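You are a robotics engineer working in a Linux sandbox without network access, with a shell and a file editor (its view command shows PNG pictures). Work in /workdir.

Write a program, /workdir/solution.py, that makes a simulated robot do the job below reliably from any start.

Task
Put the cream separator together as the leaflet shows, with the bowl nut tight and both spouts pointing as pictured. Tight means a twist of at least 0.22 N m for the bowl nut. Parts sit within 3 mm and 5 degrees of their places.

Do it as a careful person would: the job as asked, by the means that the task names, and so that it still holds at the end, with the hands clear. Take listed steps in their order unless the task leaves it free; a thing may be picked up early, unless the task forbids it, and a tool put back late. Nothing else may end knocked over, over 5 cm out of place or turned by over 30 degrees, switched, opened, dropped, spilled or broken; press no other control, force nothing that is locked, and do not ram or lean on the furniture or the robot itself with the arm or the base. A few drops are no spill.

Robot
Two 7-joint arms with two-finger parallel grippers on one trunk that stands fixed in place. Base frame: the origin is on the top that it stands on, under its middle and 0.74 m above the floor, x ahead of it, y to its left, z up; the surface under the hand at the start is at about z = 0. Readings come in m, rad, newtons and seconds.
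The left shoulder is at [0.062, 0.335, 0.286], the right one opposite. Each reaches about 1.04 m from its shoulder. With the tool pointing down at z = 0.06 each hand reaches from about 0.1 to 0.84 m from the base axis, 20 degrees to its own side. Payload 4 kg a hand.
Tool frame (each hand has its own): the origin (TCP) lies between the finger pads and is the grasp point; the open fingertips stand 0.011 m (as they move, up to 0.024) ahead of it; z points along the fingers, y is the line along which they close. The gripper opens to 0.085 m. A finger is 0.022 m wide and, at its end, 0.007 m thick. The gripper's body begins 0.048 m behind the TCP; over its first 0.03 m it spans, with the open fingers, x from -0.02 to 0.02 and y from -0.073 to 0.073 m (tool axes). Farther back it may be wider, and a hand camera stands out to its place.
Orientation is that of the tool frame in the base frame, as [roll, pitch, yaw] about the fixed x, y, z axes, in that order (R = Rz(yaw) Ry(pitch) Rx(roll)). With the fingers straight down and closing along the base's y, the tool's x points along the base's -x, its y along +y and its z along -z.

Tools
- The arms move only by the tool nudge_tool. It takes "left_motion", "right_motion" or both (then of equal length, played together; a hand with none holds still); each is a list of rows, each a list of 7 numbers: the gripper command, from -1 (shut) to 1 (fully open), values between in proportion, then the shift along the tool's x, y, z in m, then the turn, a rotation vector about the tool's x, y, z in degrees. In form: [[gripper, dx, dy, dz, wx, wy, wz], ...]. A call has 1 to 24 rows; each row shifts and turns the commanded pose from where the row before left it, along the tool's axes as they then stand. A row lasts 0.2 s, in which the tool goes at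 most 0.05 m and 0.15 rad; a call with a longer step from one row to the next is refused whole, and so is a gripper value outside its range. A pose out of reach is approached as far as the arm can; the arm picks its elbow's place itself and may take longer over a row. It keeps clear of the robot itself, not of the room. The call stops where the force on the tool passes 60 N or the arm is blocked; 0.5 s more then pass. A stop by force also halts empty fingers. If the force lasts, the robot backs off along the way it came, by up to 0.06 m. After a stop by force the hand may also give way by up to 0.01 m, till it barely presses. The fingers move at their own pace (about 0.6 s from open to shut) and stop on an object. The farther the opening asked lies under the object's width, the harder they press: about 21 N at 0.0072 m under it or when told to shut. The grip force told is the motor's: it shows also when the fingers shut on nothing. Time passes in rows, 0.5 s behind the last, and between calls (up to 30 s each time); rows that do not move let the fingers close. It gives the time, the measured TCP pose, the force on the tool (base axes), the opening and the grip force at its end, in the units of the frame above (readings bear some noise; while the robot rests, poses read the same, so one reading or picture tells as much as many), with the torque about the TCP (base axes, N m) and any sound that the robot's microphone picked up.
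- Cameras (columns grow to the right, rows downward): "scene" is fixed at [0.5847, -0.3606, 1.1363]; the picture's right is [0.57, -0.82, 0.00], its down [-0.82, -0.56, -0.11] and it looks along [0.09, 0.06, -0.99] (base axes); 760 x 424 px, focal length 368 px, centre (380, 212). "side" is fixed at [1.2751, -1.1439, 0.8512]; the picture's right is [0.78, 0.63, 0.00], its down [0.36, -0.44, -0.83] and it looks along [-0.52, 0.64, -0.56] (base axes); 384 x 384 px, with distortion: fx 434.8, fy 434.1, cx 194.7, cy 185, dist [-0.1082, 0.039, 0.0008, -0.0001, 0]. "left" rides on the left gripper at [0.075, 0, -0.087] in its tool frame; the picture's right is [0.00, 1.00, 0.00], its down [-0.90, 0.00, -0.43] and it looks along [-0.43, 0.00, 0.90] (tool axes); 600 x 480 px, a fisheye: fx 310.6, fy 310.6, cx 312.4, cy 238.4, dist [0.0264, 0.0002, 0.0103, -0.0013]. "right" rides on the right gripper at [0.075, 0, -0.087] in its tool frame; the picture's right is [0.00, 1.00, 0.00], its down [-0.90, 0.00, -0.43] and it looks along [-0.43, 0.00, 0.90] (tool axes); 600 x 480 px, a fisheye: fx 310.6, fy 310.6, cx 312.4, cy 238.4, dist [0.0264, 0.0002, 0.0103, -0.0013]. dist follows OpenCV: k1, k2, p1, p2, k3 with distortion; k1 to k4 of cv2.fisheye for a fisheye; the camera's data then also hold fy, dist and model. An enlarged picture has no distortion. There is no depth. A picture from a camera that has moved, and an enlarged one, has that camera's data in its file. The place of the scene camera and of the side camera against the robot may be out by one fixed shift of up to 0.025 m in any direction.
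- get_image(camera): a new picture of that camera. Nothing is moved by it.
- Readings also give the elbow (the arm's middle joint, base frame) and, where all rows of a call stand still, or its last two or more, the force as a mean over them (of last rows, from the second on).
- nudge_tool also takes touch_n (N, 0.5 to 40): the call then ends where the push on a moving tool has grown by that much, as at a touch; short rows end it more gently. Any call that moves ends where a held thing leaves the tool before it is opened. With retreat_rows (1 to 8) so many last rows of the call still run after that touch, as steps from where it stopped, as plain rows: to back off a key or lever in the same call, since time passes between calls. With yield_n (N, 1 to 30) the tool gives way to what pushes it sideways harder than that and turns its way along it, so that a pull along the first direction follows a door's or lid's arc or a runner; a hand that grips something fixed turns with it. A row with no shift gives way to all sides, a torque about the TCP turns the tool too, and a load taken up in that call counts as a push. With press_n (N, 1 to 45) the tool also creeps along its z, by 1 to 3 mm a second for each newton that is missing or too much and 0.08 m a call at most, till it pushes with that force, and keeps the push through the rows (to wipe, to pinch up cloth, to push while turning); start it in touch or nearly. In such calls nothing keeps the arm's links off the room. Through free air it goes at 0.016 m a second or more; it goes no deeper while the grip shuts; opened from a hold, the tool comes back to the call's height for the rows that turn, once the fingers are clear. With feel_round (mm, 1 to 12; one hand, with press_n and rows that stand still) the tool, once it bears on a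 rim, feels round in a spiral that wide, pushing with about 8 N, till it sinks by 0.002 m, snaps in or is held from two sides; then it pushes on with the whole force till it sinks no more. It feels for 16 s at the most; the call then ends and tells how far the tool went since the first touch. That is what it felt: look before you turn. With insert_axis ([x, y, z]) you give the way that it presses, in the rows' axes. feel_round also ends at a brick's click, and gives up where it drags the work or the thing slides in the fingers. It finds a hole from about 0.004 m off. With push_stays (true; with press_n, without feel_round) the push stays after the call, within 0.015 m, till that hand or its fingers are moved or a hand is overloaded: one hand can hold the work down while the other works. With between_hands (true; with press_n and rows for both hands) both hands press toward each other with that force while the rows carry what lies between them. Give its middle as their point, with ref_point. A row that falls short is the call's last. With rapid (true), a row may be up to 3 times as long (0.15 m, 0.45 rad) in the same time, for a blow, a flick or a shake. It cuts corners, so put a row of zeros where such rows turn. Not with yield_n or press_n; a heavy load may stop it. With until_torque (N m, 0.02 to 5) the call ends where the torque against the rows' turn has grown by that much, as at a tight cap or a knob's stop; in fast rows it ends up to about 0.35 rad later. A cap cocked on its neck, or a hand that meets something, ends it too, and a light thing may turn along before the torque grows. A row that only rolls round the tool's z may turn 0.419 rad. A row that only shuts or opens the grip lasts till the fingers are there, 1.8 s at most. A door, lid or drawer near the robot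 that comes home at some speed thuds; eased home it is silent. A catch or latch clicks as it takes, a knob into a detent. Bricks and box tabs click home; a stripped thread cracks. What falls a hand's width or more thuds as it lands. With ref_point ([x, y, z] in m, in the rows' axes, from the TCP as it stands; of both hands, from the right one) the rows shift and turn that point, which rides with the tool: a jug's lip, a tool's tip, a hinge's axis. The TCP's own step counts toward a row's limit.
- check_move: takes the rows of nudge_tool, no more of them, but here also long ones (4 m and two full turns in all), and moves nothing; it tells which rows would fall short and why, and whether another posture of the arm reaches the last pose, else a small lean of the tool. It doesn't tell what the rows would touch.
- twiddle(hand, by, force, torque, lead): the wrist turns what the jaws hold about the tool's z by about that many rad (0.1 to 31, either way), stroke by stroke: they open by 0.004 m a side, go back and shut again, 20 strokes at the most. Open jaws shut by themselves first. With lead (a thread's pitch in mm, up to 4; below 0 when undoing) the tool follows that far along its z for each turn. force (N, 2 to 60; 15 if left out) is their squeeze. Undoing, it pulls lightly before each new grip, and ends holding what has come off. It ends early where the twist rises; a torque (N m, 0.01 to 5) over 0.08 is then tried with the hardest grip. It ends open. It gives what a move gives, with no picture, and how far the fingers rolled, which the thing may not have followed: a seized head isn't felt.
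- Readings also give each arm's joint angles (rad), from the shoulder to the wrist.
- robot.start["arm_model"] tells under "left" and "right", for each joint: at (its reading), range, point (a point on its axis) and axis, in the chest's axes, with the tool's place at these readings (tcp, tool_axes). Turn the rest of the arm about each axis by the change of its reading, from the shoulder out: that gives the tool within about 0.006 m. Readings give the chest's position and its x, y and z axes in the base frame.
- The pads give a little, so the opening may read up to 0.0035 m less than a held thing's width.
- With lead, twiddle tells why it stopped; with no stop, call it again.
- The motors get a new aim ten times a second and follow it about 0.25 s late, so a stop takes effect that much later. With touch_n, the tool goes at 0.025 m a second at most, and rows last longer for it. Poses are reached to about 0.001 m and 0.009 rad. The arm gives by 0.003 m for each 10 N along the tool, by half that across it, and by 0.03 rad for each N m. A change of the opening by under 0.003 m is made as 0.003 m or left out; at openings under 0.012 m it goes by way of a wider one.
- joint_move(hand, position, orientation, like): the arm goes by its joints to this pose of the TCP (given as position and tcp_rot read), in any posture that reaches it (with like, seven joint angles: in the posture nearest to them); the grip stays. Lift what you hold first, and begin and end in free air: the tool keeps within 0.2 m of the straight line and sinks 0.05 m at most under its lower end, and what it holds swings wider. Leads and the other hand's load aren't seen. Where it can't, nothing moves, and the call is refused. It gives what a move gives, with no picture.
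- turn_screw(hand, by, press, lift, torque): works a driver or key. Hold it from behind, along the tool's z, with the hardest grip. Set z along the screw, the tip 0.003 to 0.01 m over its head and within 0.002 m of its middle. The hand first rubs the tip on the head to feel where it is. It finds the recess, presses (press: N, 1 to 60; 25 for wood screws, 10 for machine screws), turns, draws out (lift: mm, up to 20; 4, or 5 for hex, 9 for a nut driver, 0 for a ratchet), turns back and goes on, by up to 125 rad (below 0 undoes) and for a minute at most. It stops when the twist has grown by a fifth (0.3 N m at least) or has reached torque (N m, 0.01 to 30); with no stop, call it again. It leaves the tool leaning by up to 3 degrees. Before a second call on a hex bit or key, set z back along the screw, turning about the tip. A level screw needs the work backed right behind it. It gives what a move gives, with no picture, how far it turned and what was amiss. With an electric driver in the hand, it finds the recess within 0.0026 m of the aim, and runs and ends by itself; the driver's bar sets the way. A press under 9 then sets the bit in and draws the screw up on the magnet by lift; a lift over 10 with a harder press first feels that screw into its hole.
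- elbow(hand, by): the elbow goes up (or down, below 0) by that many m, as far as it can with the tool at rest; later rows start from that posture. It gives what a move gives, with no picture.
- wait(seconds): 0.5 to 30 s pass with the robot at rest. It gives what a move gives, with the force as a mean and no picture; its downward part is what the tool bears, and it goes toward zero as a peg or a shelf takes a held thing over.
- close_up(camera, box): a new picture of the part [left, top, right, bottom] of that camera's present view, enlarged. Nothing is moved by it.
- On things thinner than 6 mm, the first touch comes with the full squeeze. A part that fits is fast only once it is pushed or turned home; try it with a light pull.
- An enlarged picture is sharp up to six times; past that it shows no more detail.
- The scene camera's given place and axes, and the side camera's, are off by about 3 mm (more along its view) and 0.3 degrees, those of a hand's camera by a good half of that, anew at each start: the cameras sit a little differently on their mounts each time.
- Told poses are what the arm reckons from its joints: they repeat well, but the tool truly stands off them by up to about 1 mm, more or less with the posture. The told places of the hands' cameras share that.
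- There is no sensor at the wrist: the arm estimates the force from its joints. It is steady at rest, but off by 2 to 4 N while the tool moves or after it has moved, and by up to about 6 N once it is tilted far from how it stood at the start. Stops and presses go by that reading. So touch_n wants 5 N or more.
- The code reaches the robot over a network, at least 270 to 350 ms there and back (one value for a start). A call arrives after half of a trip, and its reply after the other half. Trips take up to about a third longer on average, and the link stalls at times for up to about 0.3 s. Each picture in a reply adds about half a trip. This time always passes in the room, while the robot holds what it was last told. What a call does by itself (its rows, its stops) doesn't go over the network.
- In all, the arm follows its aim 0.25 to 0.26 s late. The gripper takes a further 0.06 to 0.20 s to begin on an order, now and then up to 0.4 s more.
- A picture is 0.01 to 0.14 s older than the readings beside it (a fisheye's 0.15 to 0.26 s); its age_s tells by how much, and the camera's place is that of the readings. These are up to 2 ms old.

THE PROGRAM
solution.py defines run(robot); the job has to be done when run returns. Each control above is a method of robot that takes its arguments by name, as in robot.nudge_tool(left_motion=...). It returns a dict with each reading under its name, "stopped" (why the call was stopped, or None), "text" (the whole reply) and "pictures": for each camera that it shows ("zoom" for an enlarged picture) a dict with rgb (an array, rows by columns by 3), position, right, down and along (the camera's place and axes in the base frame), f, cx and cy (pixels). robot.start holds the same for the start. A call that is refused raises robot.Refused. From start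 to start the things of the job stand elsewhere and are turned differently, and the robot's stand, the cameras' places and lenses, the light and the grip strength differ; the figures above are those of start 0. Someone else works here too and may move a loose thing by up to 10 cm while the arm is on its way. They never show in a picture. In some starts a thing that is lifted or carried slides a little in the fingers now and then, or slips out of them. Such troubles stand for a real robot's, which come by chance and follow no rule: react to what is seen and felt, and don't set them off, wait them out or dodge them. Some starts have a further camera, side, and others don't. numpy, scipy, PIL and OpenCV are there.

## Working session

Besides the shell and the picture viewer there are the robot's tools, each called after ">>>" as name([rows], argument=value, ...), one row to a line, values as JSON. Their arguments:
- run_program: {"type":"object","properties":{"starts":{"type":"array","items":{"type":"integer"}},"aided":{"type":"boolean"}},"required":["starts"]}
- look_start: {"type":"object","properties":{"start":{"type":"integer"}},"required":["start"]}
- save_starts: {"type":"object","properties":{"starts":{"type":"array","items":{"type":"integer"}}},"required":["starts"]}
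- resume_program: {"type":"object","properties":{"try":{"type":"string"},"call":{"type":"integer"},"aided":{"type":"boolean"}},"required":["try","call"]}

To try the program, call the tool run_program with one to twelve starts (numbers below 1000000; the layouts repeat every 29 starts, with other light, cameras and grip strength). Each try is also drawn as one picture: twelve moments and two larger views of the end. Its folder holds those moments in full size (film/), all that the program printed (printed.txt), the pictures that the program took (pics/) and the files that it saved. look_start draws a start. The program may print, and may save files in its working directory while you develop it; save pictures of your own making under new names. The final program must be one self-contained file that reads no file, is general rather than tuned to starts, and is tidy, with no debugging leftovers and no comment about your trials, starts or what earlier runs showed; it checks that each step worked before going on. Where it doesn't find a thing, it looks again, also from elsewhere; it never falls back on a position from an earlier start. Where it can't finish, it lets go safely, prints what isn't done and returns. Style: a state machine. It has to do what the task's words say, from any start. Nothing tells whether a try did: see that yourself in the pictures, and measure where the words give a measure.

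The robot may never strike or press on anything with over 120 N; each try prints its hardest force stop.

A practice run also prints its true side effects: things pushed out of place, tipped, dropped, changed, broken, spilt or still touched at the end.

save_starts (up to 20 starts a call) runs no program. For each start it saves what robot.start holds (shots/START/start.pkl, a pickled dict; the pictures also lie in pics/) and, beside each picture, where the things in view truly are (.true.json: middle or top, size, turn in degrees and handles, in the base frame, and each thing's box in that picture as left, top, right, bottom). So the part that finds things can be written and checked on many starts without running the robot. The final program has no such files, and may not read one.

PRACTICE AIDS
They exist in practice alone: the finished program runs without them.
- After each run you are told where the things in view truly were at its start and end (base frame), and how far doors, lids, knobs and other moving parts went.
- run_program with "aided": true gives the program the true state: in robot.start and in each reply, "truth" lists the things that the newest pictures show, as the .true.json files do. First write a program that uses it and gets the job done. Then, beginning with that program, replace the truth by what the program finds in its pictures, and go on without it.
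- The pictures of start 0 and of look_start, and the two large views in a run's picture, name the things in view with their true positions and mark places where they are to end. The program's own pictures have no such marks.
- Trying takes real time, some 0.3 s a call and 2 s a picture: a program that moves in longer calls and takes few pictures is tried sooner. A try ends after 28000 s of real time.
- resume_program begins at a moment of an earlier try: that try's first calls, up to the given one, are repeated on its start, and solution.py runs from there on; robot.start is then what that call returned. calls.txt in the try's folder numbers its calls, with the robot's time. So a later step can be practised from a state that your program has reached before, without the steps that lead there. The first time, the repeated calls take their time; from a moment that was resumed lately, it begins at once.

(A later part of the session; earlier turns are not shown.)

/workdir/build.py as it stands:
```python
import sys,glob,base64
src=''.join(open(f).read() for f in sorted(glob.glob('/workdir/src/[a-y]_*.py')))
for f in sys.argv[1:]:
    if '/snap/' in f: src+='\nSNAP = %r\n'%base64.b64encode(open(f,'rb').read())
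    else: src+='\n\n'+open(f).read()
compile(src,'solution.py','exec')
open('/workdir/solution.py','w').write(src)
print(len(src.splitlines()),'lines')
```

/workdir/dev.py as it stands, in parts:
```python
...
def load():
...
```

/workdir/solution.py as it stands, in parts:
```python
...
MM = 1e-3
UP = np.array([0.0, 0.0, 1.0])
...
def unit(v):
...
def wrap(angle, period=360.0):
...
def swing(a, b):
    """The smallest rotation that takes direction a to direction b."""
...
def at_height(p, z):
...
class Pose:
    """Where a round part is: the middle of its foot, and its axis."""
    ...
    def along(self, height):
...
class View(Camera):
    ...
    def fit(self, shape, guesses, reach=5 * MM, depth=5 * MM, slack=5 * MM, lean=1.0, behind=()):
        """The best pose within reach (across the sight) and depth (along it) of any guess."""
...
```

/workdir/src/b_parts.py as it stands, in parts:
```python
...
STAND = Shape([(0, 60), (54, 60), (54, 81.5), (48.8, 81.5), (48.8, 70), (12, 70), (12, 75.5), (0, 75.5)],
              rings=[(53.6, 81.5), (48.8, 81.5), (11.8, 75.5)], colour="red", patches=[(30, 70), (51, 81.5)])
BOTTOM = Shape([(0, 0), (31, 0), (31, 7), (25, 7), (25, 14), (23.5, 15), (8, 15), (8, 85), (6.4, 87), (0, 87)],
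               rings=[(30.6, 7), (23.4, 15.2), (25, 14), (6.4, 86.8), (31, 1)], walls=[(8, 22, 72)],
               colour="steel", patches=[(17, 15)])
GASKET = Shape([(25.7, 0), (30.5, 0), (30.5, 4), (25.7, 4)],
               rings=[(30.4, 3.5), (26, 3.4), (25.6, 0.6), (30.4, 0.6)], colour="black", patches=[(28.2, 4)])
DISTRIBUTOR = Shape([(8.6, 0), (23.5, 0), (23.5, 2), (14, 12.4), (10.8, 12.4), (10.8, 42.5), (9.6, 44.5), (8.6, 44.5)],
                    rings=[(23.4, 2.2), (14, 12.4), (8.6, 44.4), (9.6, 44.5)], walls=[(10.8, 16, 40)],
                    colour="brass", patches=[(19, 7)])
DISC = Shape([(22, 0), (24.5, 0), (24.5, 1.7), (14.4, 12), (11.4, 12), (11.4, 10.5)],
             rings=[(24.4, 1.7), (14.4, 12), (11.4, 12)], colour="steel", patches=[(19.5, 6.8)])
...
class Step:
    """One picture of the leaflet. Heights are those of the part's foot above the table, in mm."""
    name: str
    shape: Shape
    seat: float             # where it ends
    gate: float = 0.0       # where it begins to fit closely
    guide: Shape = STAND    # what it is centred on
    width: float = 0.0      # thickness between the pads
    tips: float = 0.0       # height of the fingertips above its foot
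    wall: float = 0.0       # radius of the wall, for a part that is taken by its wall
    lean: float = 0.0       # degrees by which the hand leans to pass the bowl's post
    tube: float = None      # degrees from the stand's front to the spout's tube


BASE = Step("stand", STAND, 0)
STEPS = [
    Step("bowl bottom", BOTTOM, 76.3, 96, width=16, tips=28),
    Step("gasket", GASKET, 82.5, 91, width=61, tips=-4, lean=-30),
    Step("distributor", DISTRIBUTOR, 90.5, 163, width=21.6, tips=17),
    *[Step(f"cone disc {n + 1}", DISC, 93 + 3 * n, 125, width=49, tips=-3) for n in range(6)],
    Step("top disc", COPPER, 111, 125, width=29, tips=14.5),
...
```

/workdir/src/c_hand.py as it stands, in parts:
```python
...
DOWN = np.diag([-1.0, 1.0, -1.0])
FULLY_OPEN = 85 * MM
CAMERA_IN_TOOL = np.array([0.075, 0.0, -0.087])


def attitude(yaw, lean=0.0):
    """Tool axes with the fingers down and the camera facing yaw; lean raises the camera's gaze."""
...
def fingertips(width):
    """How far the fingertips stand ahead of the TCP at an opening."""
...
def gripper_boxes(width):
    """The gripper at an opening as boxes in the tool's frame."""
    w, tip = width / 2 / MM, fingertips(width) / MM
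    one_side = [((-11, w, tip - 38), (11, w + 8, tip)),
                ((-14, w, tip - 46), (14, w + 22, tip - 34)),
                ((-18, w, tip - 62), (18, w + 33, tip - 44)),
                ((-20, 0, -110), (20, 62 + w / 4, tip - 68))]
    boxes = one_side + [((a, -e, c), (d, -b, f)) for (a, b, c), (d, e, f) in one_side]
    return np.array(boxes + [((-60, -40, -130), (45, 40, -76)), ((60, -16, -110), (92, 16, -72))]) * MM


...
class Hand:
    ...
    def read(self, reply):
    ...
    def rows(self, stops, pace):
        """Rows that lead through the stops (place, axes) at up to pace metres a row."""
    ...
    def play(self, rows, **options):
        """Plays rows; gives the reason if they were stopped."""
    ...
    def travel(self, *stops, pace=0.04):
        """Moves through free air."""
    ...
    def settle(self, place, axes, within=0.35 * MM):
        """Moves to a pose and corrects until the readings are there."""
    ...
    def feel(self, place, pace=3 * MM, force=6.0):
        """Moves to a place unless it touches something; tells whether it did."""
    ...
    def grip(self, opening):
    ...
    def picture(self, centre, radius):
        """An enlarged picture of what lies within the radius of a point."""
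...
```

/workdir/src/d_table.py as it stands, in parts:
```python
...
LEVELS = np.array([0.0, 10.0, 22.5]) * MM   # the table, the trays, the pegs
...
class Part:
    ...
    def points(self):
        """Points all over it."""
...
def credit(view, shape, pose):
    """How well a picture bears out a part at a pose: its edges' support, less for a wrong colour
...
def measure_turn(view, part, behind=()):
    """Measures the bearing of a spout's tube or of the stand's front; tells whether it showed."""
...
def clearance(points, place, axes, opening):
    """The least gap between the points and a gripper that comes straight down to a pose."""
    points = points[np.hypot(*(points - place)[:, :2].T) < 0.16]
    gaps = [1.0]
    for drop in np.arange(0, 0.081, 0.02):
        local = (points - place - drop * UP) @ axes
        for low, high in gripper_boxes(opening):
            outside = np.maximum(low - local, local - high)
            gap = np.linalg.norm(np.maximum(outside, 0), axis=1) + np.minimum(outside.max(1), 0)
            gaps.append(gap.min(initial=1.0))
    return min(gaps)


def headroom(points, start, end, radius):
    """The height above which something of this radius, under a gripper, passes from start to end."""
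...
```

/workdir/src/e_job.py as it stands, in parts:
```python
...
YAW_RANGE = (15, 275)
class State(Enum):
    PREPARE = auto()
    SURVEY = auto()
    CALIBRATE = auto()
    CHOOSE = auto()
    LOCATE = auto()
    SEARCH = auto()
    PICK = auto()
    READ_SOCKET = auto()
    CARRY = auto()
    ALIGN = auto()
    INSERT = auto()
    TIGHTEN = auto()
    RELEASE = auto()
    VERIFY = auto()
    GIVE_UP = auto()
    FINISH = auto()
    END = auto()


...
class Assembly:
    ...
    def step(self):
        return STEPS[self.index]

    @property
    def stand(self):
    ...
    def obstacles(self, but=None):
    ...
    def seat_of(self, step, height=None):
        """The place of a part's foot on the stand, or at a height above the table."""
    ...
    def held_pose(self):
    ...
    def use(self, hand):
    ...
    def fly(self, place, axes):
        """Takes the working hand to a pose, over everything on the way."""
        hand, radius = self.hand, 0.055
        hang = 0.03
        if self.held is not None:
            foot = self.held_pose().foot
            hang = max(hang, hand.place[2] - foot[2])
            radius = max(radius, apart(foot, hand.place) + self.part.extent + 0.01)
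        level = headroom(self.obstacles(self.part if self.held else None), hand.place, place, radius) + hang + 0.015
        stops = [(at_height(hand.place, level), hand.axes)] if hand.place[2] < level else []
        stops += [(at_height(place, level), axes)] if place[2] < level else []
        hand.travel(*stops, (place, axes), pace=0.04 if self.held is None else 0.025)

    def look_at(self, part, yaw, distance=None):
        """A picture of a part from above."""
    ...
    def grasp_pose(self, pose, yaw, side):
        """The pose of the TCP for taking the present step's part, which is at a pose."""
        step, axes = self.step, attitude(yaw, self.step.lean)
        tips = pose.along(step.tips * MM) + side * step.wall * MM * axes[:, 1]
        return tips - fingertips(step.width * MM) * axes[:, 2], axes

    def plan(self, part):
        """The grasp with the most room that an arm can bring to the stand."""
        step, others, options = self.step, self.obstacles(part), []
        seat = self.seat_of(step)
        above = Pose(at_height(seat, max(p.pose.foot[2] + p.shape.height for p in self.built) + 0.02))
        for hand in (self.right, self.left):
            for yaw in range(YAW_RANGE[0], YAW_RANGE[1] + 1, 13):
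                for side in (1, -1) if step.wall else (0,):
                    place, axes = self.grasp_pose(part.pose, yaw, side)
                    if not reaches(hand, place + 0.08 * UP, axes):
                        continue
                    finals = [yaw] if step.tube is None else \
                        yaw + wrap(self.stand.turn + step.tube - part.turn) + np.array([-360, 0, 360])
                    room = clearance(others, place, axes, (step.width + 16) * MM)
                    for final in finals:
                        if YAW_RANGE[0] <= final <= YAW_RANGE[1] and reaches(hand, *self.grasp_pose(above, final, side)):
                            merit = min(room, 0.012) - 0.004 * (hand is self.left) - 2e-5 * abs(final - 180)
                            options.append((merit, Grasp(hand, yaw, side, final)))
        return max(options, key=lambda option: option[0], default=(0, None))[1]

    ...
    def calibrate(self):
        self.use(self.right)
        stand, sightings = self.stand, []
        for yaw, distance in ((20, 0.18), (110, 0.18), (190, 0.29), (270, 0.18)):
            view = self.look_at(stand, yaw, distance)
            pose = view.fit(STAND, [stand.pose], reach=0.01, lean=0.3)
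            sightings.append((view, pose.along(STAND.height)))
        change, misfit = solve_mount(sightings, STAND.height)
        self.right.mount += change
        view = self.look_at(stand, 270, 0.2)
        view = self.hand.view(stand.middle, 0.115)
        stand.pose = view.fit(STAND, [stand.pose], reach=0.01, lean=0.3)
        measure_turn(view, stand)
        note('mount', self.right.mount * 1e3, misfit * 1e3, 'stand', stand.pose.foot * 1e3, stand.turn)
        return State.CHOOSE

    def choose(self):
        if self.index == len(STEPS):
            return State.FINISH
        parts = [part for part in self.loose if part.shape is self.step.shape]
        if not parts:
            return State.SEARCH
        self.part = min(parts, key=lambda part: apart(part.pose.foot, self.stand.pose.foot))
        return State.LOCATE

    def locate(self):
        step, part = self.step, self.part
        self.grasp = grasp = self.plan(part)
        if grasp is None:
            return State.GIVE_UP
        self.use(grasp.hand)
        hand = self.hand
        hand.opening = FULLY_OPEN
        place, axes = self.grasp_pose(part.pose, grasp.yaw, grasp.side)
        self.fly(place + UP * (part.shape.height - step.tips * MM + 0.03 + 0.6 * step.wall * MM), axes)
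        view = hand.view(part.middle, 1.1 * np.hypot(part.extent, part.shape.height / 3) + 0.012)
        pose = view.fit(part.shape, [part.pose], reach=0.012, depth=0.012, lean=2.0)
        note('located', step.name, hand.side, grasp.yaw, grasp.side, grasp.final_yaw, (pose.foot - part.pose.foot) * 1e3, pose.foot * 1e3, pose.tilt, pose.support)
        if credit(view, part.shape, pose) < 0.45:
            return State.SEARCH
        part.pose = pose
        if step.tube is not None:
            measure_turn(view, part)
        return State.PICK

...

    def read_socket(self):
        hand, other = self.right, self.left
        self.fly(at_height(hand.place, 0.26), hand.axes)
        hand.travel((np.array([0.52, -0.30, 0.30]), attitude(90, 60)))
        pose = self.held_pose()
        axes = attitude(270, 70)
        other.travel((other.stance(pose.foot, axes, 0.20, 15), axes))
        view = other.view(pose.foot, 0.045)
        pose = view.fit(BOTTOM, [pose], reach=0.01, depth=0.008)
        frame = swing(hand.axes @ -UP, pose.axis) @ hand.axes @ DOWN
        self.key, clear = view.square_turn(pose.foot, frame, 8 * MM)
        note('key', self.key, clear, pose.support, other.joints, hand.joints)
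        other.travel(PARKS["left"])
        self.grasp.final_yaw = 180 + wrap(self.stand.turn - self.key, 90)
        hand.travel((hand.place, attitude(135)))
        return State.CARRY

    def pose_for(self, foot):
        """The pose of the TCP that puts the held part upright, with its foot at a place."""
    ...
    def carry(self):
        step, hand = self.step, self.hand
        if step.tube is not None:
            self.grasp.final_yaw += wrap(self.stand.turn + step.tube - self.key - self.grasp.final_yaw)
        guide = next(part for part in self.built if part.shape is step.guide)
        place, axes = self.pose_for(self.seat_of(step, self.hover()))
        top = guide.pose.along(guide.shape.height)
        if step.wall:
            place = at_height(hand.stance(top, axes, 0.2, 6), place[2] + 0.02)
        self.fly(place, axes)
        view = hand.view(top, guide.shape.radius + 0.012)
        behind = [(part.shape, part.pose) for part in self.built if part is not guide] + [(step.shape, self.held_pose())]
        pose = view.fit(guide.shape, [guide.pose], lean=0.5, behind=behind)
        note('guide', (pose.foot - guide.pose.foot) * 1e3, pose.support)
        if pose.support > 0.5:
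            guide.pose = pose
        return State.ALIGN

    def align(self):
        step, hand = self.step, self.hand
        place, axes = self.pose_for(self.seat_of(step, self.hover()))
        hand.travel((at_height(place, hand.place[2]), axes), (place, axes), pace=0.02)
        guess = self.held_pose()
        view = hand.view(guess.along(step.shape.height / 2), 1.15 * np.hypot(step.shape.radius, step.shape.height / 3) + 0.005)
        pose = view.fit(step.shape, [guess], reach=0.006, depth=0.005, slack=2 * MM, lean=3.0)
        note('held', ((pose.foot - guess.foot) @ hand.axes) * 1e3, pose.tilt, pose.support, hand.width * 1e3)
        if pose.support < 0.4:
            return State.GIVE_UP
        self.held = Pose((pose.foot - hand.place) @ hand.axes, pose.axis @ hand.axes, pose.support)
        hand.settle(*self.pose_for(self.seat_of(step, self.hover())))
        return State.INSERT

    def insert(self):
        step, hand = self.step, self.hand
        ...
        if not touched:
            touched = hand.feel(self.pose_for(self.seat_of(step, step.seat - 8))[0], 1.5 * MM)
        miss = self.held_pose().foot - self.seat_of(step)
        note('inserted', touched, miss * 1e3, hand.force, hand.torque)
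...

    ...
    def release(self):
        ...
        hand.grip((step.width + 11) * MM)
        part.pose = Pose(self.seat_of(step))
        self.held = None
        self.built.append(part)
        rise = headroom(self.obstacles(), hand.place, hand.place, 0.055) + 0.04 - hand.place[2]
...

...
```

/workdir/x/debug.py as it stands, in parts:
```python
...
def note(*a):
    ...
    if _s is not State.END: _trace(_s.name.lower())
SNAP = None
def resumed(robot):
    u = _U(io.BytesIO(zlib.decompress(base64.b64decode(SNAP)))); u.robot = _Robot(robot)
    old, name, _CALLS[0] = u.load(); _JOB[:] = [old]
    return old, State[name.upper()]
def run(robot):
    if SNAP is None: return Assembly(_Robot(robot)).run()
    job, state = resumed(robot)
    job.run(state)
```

View /workdir/v/g.png

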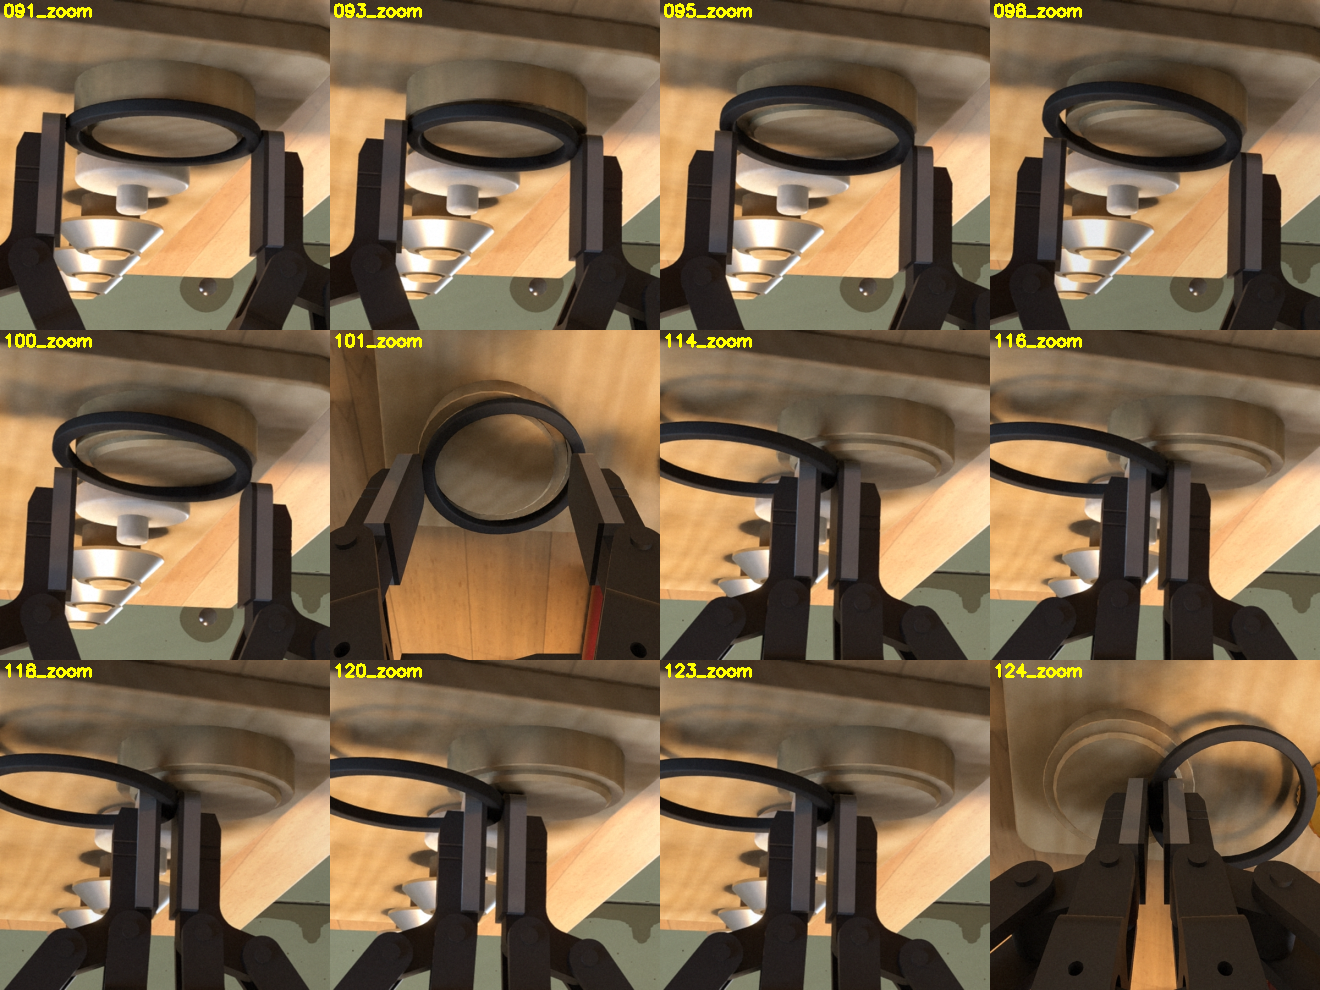

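```bash
cd /workdir; ls runs/021_start1/film; python3 - <<'EOF'
import pickle
s=pickle.load(open('shots/1/start.pkl','rb'))
for side in ('right',):
    for j in s['arm_model'][side]['joints'] if 'joints' in s['arm_model'][side] else []: print(j)
    print({k:v for k,v in s['arm_model'][side].items() if k!='joints'})
EOF
```

```text
00_146s.png
01_156s.png
02_156s.png
03_164s.png
04_173s.png
05_173s.png
06_183s.png
07_183s.png
08_193s.png
09_206s.png
10_206s.png
11_209s.png
{'at': [0.53058, 0.33109, 1.12644, 1.44426, -0.29688, 1.55334, -2.56022], 'range': [[-3.05433, 3.05433], [-2.19911, 2.19911], [-3.05433, 3.05433], [0.03491, 2.53073], [-3.05433, 3.05433], [-2.04204, 2.04204], [-3.05433, 3.05433]], 'point': [[0.06, -0.33, -0.1283], [0.0627, -0.3346, 0.0], [0.1249, -0.3055, 0.199], [0.1872, -0.2658, 0.3961], [0.3649, -0.3748, 0.3902], [0.4536, -0.4327, 0.3882], [0.4533, -0.4325, 0.2207]], 'axis': [[0.0, 0.0, 1.0], [-0.506, 0.8625, 0.0], [-0.2803, -0.1645, -0.9457], [0.5189, 0.8029, -0.2934], [-0.8365, 0.5477, 0.0193], [0.5478, 0.8366, -0.001], [0.0021, -0.0001, 1.0]], 'slides': [False, False, False, False, False, False, False], 'tcp': [0.453, -0.4325, 0.0787], 'tool_axes': [[-1.0, -0.0016, 0.0021], [-0.0016, 1.0, 0.0001], [-0.0021, 0.0001, -1.0]]}
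```

View /workdir/runs/021_start1/film.png

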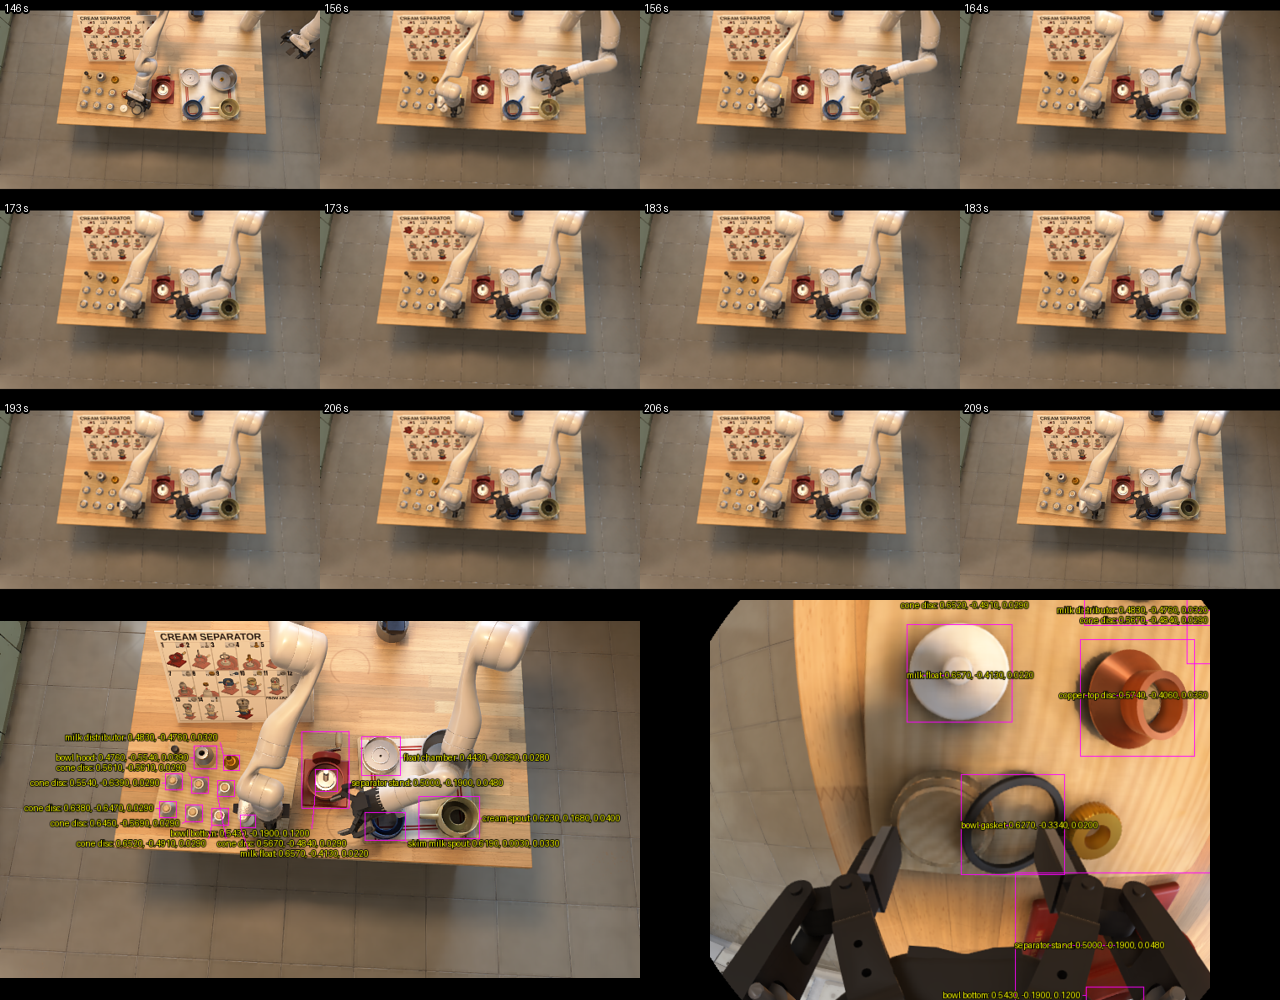

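```bash
cd /workdir; python3 - <<'EOF'
import re
p='src/b_parts.py'; s=open(p).read()
s=s.replace('''    tube: float = None      # degrees from the stand's front to the spout's tube
''','''    tube: float = None      # degrees from the stand's front to the spout's tube
    drop: float = None      # where it is let go, if the hand can't take it all the way down
''')
s=s.replace('''    Step("gasket", GASKET, 82.5, 91, width=61, tips=-4, lean=-30),
    Step("distributor", DISTRIBUTOR, 90.5, 163, width=21.6, tips=17),
    *[Step(f"cone disc {n + 1}", DISC, 93 + 3 * n, 125, width=49, tips=-3) for n in range(6)],''','''    Step("gasket", GASKET, 83.3, 92, width=5.5, tips=-1.5, wall=27.7, lean=-55, drop=93.3),
    Step("distributor", DISTRIBUTOR, 91.3, 163, width=21.6, tips=17),
    *[Step(f"cone disc {n + 1}", DISC, 93 + 3 * n, 125, width=49, tips=-3) for n in range(6)],''')
s=s.replace('''BASE = Step("stand", STAND, 0)
''','''BASE = Step("stand", STAND, 0)
LOOSENING = Step("gasket", GASKET, 83.3, width=61, tips=-0.3)
''')
open(p,'w').write(s)

p='src/c_hand.py'; s=open(p).read()
s=s.replace("[((-60, -40, -130), (45, 40, -76)), ((60, -16, -110), (92, 16, -72))]","[((-45, -45, -340), (45, 45, -76)), ((60, -16, -110), (92, 16, -72))]")
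open(p,'w').write(s)
p='src/d_table.py'; s=open(p).read()
s=s.replace("points = points[np.hypot(*(points - place)[:, :2].T) < 0.16]","points = points[np.hypot(*(points - place + 0.1 * axes[:, 2])[:, :2].T) < 0.2]")
open(p,'w').write(s)

p='src/e_job.py'; s=open(p).read()
s=s.replace("    PICK = auto()\n","    APPROACH = auto()\n    LOOSEN = auto()\n    PICK = auto()\n")
s=s.replace('''        return STEPS[self.index]
''','''        step, part = STEPS[self.index], self.part
        on_peg = step.shape is GASKET and part in self.loose and part.pose.foot[2] == LEVELS[2]
        return LOOSENING if on_peg else step
''',1)
s=s.replace('''        level = headroom(self.obstacles(self.part if self.held else None)''','''        if max(hand.axes[2, 2], axes[2, 2]) > -0.9:
            radius = 0.15
        level = headroom(self.obstacles(self.part if self.held else None)''')
s=s.replace('''        tips = pose.along(step.tips * MM) + side * step.wall * MM * axes[:, 1]
        return tips - fingertips(step.width * MM) * axes[:, 2], axes
''','''        tips = pose.along(step.tips * MM) + side * step.wall * MM * swing(UP, pose.axis) @ axes[:, 1]
        corner = np.array([np.sign(step.lean) * PAD_WIDTH / 2, 0, fingertips(step.width * MM)])
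        return tips - axes @ corner, axes
''')
s=s.replace('''                    finals = [yaw] if step.tube is None else \\
                        yaw + wrap(self.stand.turn + step.tube - part.turn) + np.array([-360, 0, 360])
                    room = clearance(others, place, axes, (step.width + 16) * MM)
''','''                    if step.shape is GASKET and abs(wrap(yaw - 90, 180)) > 15:
                        continue
                    finals = [yaw if step.lean == 0 else 120] if step.tube is None else \\
                        yaw + wrap(self.stand.turn + step.tube - part.turn) + np.array([-360, 0, 360])
                    room = clearance(others, place, axes, (step.width + 16) * MM)
                    raised = -side * part.pose.axis @ axes[:, 1]
''')
s=s.replace("merit = min(room, 0.012) - 0.004 * (hand is self.left) - 2e-5 * abs(final - 180)","merit = min(room, 0.012) + 0.1 * raised - 0.004 * (hand is self.left) - 2e-5 * (abs(final - 180) + abs(final - yaw))")
a=s.index("    def locate(self):"); b=s.index("    def read_socket(self):")
s=s[:a]+'''    def measure(self, part, reach):
        """Measures a loose part anew from where the hand is; tells whether it was there."""
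        view = self.hand.view(part.middle, 1.1 * np.hypot(part.extent, part.shape.height / 3) + reach)
        pose = view.fit(part.shape, [part.pose], reach=reach, depth=reach, lean=12.0 if part.shape is GASKET else 3.0)
        level = LEVELS[np.abs(LEVELS - pose.foot[2]).argmin()]
        if abs(level - pose.foot[2]) < 3 * MM and pose.tilt < 3:
            flat = view.fit(part.shape, [Pose(at_height(pose.foot, level))], 2 * MM, 0, slack=0.3 * MM, lean=0.3)
            pose = Pose(at_height(flat.foot, level), support=flat.support) if flat.support > pose.support - 0.15 else pose
        note('measured', self.step.name, (pose.foot - part.pose.foot) * 1e3, pose.foot * 1e3, np.degrees(pose.axis[:2]), pose.support)
        if credit(view, part.shape, pose) < 0.45:
            return False
        part.pose = pose
        if self.step.tube is not None:
            measure_turn(view, part)
        return True

    def locate(self):
        step, part = self.step, self.part
        grasp = self.plan(part)
        if grasp is None:
            return State.GIVE_UP
        self.use(grasp.hand)
        hand, axes = self.hand, attitude(grasp.yaw)
        hand.opening = FULLY_OPEN
        place = part.pose.along(part.shape.height + 0.045 + 0.6 * step.wall * MM)
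        self.fly(place + grasp.side * step.wall * MM * axes[:, 1], axes)
        if not self.measure(part, 12 * MM):
            return State.SEARCH
        self.grasp = self.plan(part, [hand])
        note('grasp', hand.side, self.grasp.yaw, self.grasp.side, self.grasp.final_yaw)
        return State.APPROACH

    def search(self):
        return State.GIVE_UP

    def approach(self):
        step, part, hand = self.step, self.part, self.hand
        place, axes = self.grasp_pose(part.pose, self.grasp.yaw, self.grasp.side)
        hand.opening = min((step.width + 14) * MM, FULLY_OPEN)
        above = place + UP * (part.shape.height - step.tips * MM + 0.012)
        if Rotation.from_matrix(hand.axes.T @ axes).magnitude() > 0.3:
            self.fly(above, axes)
        hand.travel((above, axes))
        hand.settle(above, axes, 0.6 * MM)
        if hand.feel(place, 4 * MM):
            note('touched', hand.reply['stopped'], (hand.place - place) * 1e3)
            if hand.place[2] > place[2] + 2.5 * MM:
                return State.GIVE_UP
        else:
            hand.settle(place, axes, 0.5 * MM)
        return State.LOOSEN if step is LOOSENING else State.PICK

    def loosen(self):
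        """The gasket is too soft to carry by its outside, and its peg fills it. It is
        raised and set down off the peg's middle, which lays a stretch of its wall free."""
        part, hand = self.part, self.hand
        aside = hand.axes[:, 1]
        hand.grip(54.5 * MM)
        note('loosen', hand.width * 1e3)
        for shift in (5.5 * MM * UP, 4.5 * MM * aside):
            hand.play(hand.rows([(hand.place + shift, hand.axes)], 0.01))
            note('loosen', hand.width * 1e3, hand.place * 1e3)
        hand.grip(FULLY_OPEN)
        part.pose = Pose(part.pose.foot + 6 * MM * aside + 2 * MM * UP, unit(UP + 0.15 * aside))
        return State.LOCATE

    def pick(self):
        step, part, hand = self.step, self.part, self.hand
        hand.grip(0)
        note('gripped', hand.width * 1e3, hand.force)
        if abs(hand.width - step.width * MM) > 5 * MM:
            return State.GIVE_UP
        centred = (part.pose.foot - hand.place) @ hand.axes
        centred[1] = -self.grasp.side * step.wall * MM
        self.held = Pose(centred, part.pose.axis @ hand.axes)
        self.key = part.turn - hand.yaw
        self.loose.remove(part)
        hand.travel((hand.place + 0.03 * UP, hand.axes), pace=0.008)
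        return State.READ_SOCKET if part.shape is BOTTOM else State.CARRY

'''+s[b:]
s=s.replace('''    def plan(self, part):''','''    def plan(self, part, hands=None):''').replace("for hand in (self.right, self.left):\n            for yaw","for hand in hands or (self.right, self.left):\n            for yaw")
s=s.replace("range(YAW_RANGE[0], YAW_RANGE[1] + 1, 13)","range(YAW_RANGE[0], YAW_RANGE[1] + 1, 15)")
s=s.replace('''        if step.wall:
            place = at_height(hand.stance''','''        if step.wall and not step.lean:
            place = at_height(hand.stance''')
s=s.replace("pose = view.fit(step.shape, [guess], reach=0.006, depth=0.005, slack=2 * MM, lean=3.0)","pose = view.fit(step.shape, [guess], reach=0.006, depth=0.005, slack=2 * MM, lean=10.0 if step.lean else 3.0)")
s=s.replace('''            touched = hand.feel(self.pose_for(self.seat_of(step, step.seat - 8))[0], 1.5 * MM)
''','''            touched = hand.feel(self.pose_for(self.seat_of(step, step.drop or step.seat - 8))[0], 1.5 * MM)
        watch(self)
''')
s=s.replace('''        part.pose = Pose(self.seat_of(step))
        self.held = None
''','''        watch(self)
        part.pose = Pose(self.seat_of(step))
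        self.held = None
''')
s=s.replace('''        self.use(self.right)
        view = self.look_at(part, np.clip(self.hand.yaw, 60, 240))''','''        self.use(self.right)
        view = self.look_at(part, np.clip(self.hand.yaw, 60, 240))''')
s=s.replace("parts = [part for part in self.loose if part.shape is self.step.shape]","parts = [part for part in self.loose if part.shape is STEPS[self.index].shape]")
open(p,'w').write(s)
p='src/c_hand.py'; s=open(p).read()
s=s.replace("FULLY_OPEN = 85 * MM\n","FULLY_OPEN = 85 * MM\nPAD_WIDTH = 22 * MM\n")
open(p,'w').write(s)
p='x/debug.py'; s=open(p).read()
s=s.replace("SNAP = None\n","""SNAP = None
STOP_AT = [99]
def watch(job):
    h = job.hand; h.picture(job.held_pose().along(job.step.shape.height / 2), job.step.shape.radius + 0.025)
_choose = Assembly.choose
def _ch(self):
    nxt = _choose(self)
    return State.END if self.index >= STOP_AT[0] else nxt
Assembly.choose = _ch
""")
s=s.replace("    job.run(state)","    job.run(state)")
open(p,'w').write(s)
EOF
echo "STOP_AT[0] = 4" > x/stop.py
python3 build.py x/debug.py runs/015_start1/snap/56_locate_1 x/stop.py
python3 - <<'EOF'
s=open('/workdir/solution.py').read()
print('LEVELS' in s)
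EOF
cat >> x/stop.py <<'EOF'
def run(robot):
    job, state = resumed(robot)
    job.part.pose.foot[2] = LEVELS[2]
    job.run(state)
EOF
python3 build.py x/debug.py runs/015_start1/snap/56_locate_1 x/stop.py
```

```text
1262 lines
True
1266 lines
```

>>> resume_program(try="015_start1", call=56)

```text
start 1: the program crashed; ended at 175 s after 21 calls; force stops 0; side effects: separator leaflet is still touched; picture: runs/022_start1/film.png
truly, at the start (base frame, m): separator stand middle [0.5, -0.19, 0.048], turned 90.0 degrees; bowl bottom middle [0.48, -0.402, 0.054], turned 86.0 degrees; bowl gasket middle [0.654, -0.335, 0.024], turned 86.0 degrees; milk distributor middle [0.475, -0.48, 0.032], turned 86.0 degrees; cone disc middle [0.555, -0.563, 0.029], turned 86.0 degrees; cone disc middle [0.55, -0.641, 0.029], turned 86.0 degrees; cone disc middle [0.56, -0.485, 0.029], turned 86.0 degrees; cone disc middle [0.635, -0.646, 0.029], turned 86.0 degrees; cone disc middle [0.64, -0.568, 0.029], turned 86.0 degrees; cone disc middle [0.645, -0.491, 0.029], turned 86.0 degrees; copper top disc middle [0.565, -0.407, 0.035], turned 86.0 degrees; bowl hood middle [0.47, -0.558, 0.039], turned 86.0 degrees; skim milk spout middle [0.619, 0.003, 0.033], turned 143.0 degrees; cream spout middle [0.623, 0.168, 0.04], turned -90.0 degrees; float chamber middle [0.443, -0.029, 0.028], turned 95.0 degrees; milk float middle [0.649, -0.413, 0.022], turned 86.0 degrees
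truly, at the end (base frame, m): separator stand middle [0.5, -0.19, 0.048], turned 90.0 degrees; bowl bottom middle [0.543, -0.19, 0.12], turned 89.0 degrees; bowl gasket middle [0.655, -0.335, 0.024], turned 88.0 degrees; milk distributor middle [0.475, -0.48, 0.032], turned 86.0 degrees; cone disc middle [0.555, -0.563, 0.029], turned 86.0 degrees; cone disc middle [0.55, -0.641, 0.029], turned 86.0 degrees; cone disc middle [0.56, -0.485, 0.029], turned 86.0 degrees; cone disc middle [0.635, -0.646, 0.029], turned 86.0 degrees; cone disc middle [0.64, -0.568, 0.029], turned 86.0 degrees; cone disc middle [0.645, -0.491, 0.029], turned 86.0 degrees; copper top disc middle [0.565, -0.407, 0.035], turned 86.0 degrees; bowl hood middle [0.47, -0.558, 0.039], turned 86.0 degrees; skim milk spout middle [0.619, 0.003, 0.033], turned 143.0 degrees; cream spout middle [0.623, 0.168, 0.04], turned -90.0 degrees; float chamber middle [0.443, -0.029, 0.028], turned 95.0 degrees; milk float middle [0.649, -0.413, 0.022], turned 86.0 degrees
Traceback (most recent call last):
  File "solution.py", line 1266, in run
    job.run(state)
    ~~~~~~~^^^^^^^
  File "solution.py", line 827, in run
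    state = getattr(self, state.name.lower())()
  File "solution.py", line 1234, in g
    nxt = f(self)
  File "solution.py", line 1005, in approach
    hand.settle(above, axes, 0.6 * MM)
    ~~~~~~~~~~~^^^^^^^^^^^^^^^^^^^^^^^
  File "solution.py", line 634, in settle
    self.travel((place, axes), pace=0.02)
    ~~~~~~~~~~~^^^^^^^^^^^^^^^^^^^^^^^^^^
  File "solution.py", line 626, in travel
    raise Interrupted(stop)
<run_path>.Interrupted: stopped in row 2 (right hand): the arm was blocked (upper arm on something outside); the commanded pose is now the measured one
```

```bash
cd /workdir; d=$(ls -d runs/* | tail -1); cat $d/log.txt $d/printed.txt; python3 mont.py v/g.png 4 0.55 $(ls $d/ov/*.jpg | head -12)
```

```text
[58] measured gasket [-0.23  1.26  0.  ] [ 653.28 -333.25   22.5 ] [0. 0.] 0.82
[58] grasp right 105 0 105
[56-58] locate(1) -> APPROACH
[58-68] approach(1) -> LOOSEN
[69] loosen 60.80
[70]    STOP nudge_tool stopped in row 1 (right hand): the held thing left the tool; the commanded pose is now the measured one
[70] loosen 53.80 [ 653.1 -333.3   46. ]
[71] loosen 53.80 [ 648.4 -334.2   45.8]
[68-72] loosen(1) -> LOCATE
[74] measured gasket [ 6.57  2.64 -7.8 ] [ 654.06 -332.18   16.72] [-5.72  0.12] 0.56
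[74] grasp right 90 -1 120
[72-74] locate(1) -> APPROACH
[77]    STOP nudge_tool stopped in row 2 (right hand): the arm was blocked (upper arm on something outside); the commanded pose is now the measured one
Traceback (most recent call last):
  File "solution.py", line 1266, in run
    job.run(state)
    ~~~~~~~^^^^^^^
  File "solution.py", line 827, in run
    state = getattr(self, state.name.lower())()
  File "solution.py", line 1234, in g
    nxt = f(self)
  File "solution.py", line 1005, in approach
    hand.settle(above, axes, 0.6 * MM)
    ~~~~~~~~~~~^^^^^^^^^^^^^^^^^^^^^^^
  File "solution.py", line 634, in settle
    self.travel((place, axes), pace=0.02)
    ~~~~~~~~~~~^^^^^^^^^^^^^^^^^^^^^^^^^^
  File "solution.py", line 626, in travel
    raise Interrupted(stop)
<run_path>.Interrupted: stopped in row 2 (right hand): the arm was blocked (upper arm on something outside); the commanded pose is now the measured one
```

View /workdir/v/g.png

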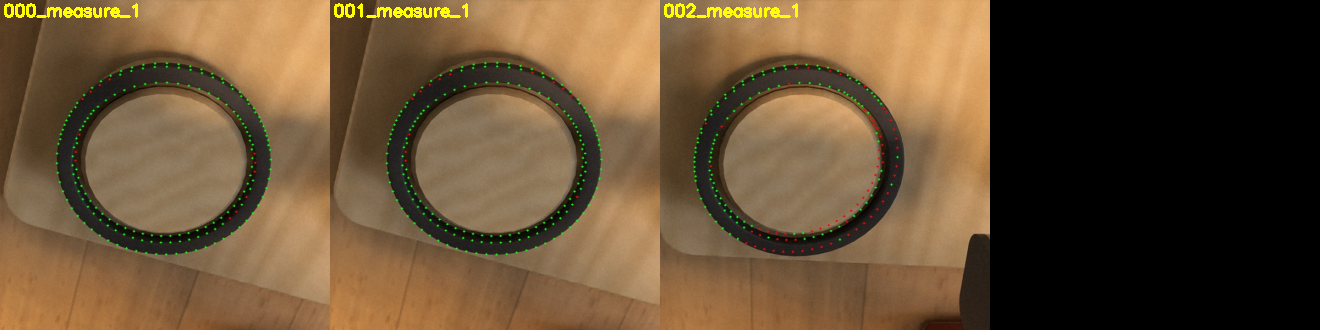

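```bash
cd /workdir; d=runs/022_start1; python3 mont.py v/g.png 2 1 $(ls $d/film/*.png | tail -4); tail -30 $d/calls.txt | cut -c1-220
```

```text
48 127.1 s nudge_tool
49 128.4 s nudge_tool
50 129.6 s nudge_tool
51 130.9 s nudge_tool
52 136.3 s nudge_tool
53 137.7 s nudge_tool
54 140.2 s nudge_tool
55 141.7 s nudge_tool
56 142.0 s close_up
57 146.7 s nudge_tool
58 147.1 s close_up
59 148.6 s nudge_tool
60 149.8 s nudge_tool
61 151.0 s nudge_tool
62 152.3 s nudge_tool
63 153.5 s nudge_tool
64 155.3 s nudge_tool
65 156.5 s nudge_tool
66 157.8 s nudge_tool
67 159.0 s nudge_tool
68 160.3 s nudge_tool
69 162.3 s nudge_tool
70 163.5 s nudge_tool
71 164.5 s nudge_tool
72 166.1 s nudge_tool
73 168.0 s nudge_tool
74 168.3 s close_up
75 172.2 s nudge_tool
76 173.5 s nudge_tool
77 174.7 s nudge_tool
```

View /workdir/v/g.png

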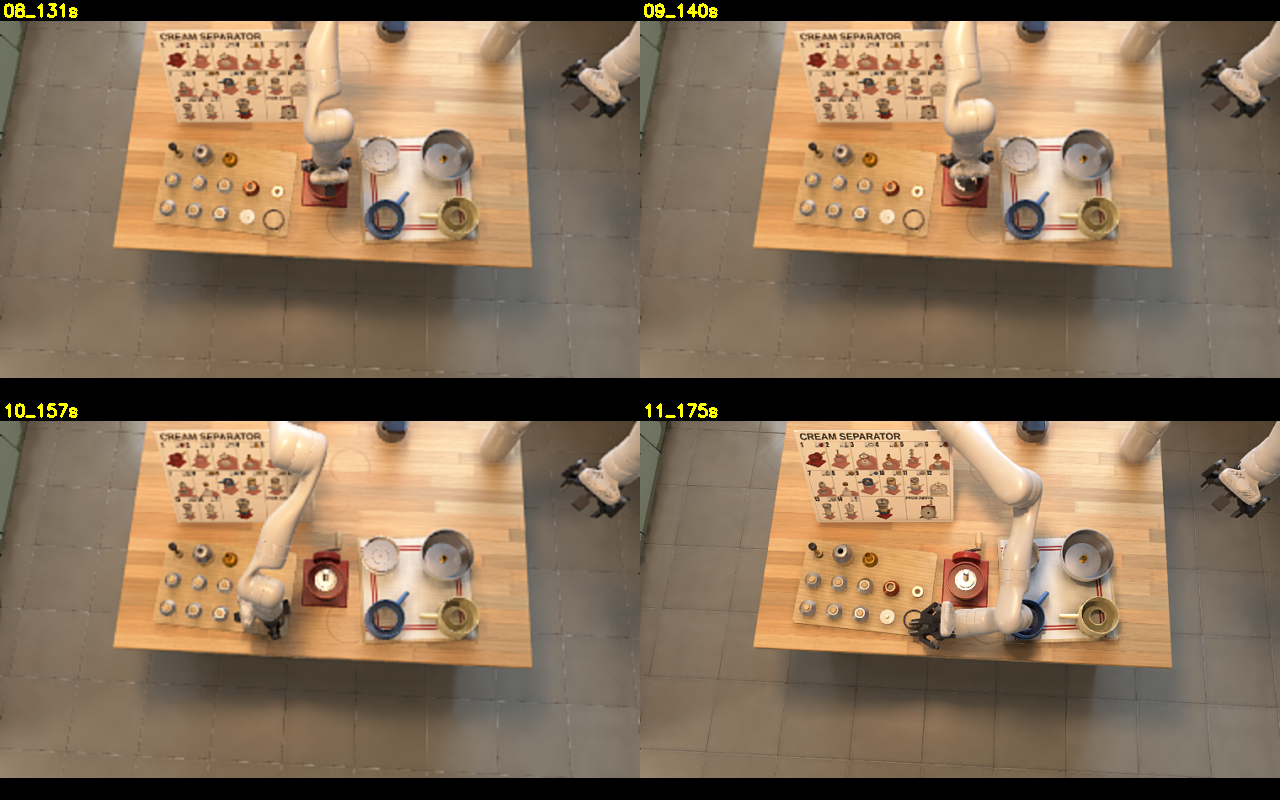

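```bash
cd /workdir; ls shots/*/pics/000_side.png | tr '\n' ' '; python3 mont.py v/g.png 3 0.8 shots/{0,1,2,3,4,5}/pics/000_scene.png shots/{0,2,4}/pics/000_side.png 2>&1 | tail -1
```

```text
shots/0/pics/000_side.png shots/1/pics/000_side.png shots/10/pics/000_side.png shots/11/pics/000_side.png shots/12/pics/000_side.png shots/13/pics/000_side.png shots/14/pics/000_side.png shots/15/pics/000_side.png shots/16/pics/000_side.png shots/17/pics/000_side.png shots/18/pics/000_side.png shots/19/pics/000_side.png shots/2/pics/000_side.png shots/20/pics/000_side.png shots/21/pics/000_side.png shots/22/pics/000_side.png shots/23/pics/000_side.png shots/24/pics/000_side.png shots/25/pics/000_side.png shots/26/pics/000_side.png shots/27/pics/000_side.png shots/28/pics/000_side.png shots/3/pics/000_side.png shots/4/pics/000_side.png shots/5/pics/000_side.png shots/6/pics/000_side.png shots/7/pics/000_side.png shots/8/pics/000_side.png shots/9/pics/000_side.png 
```

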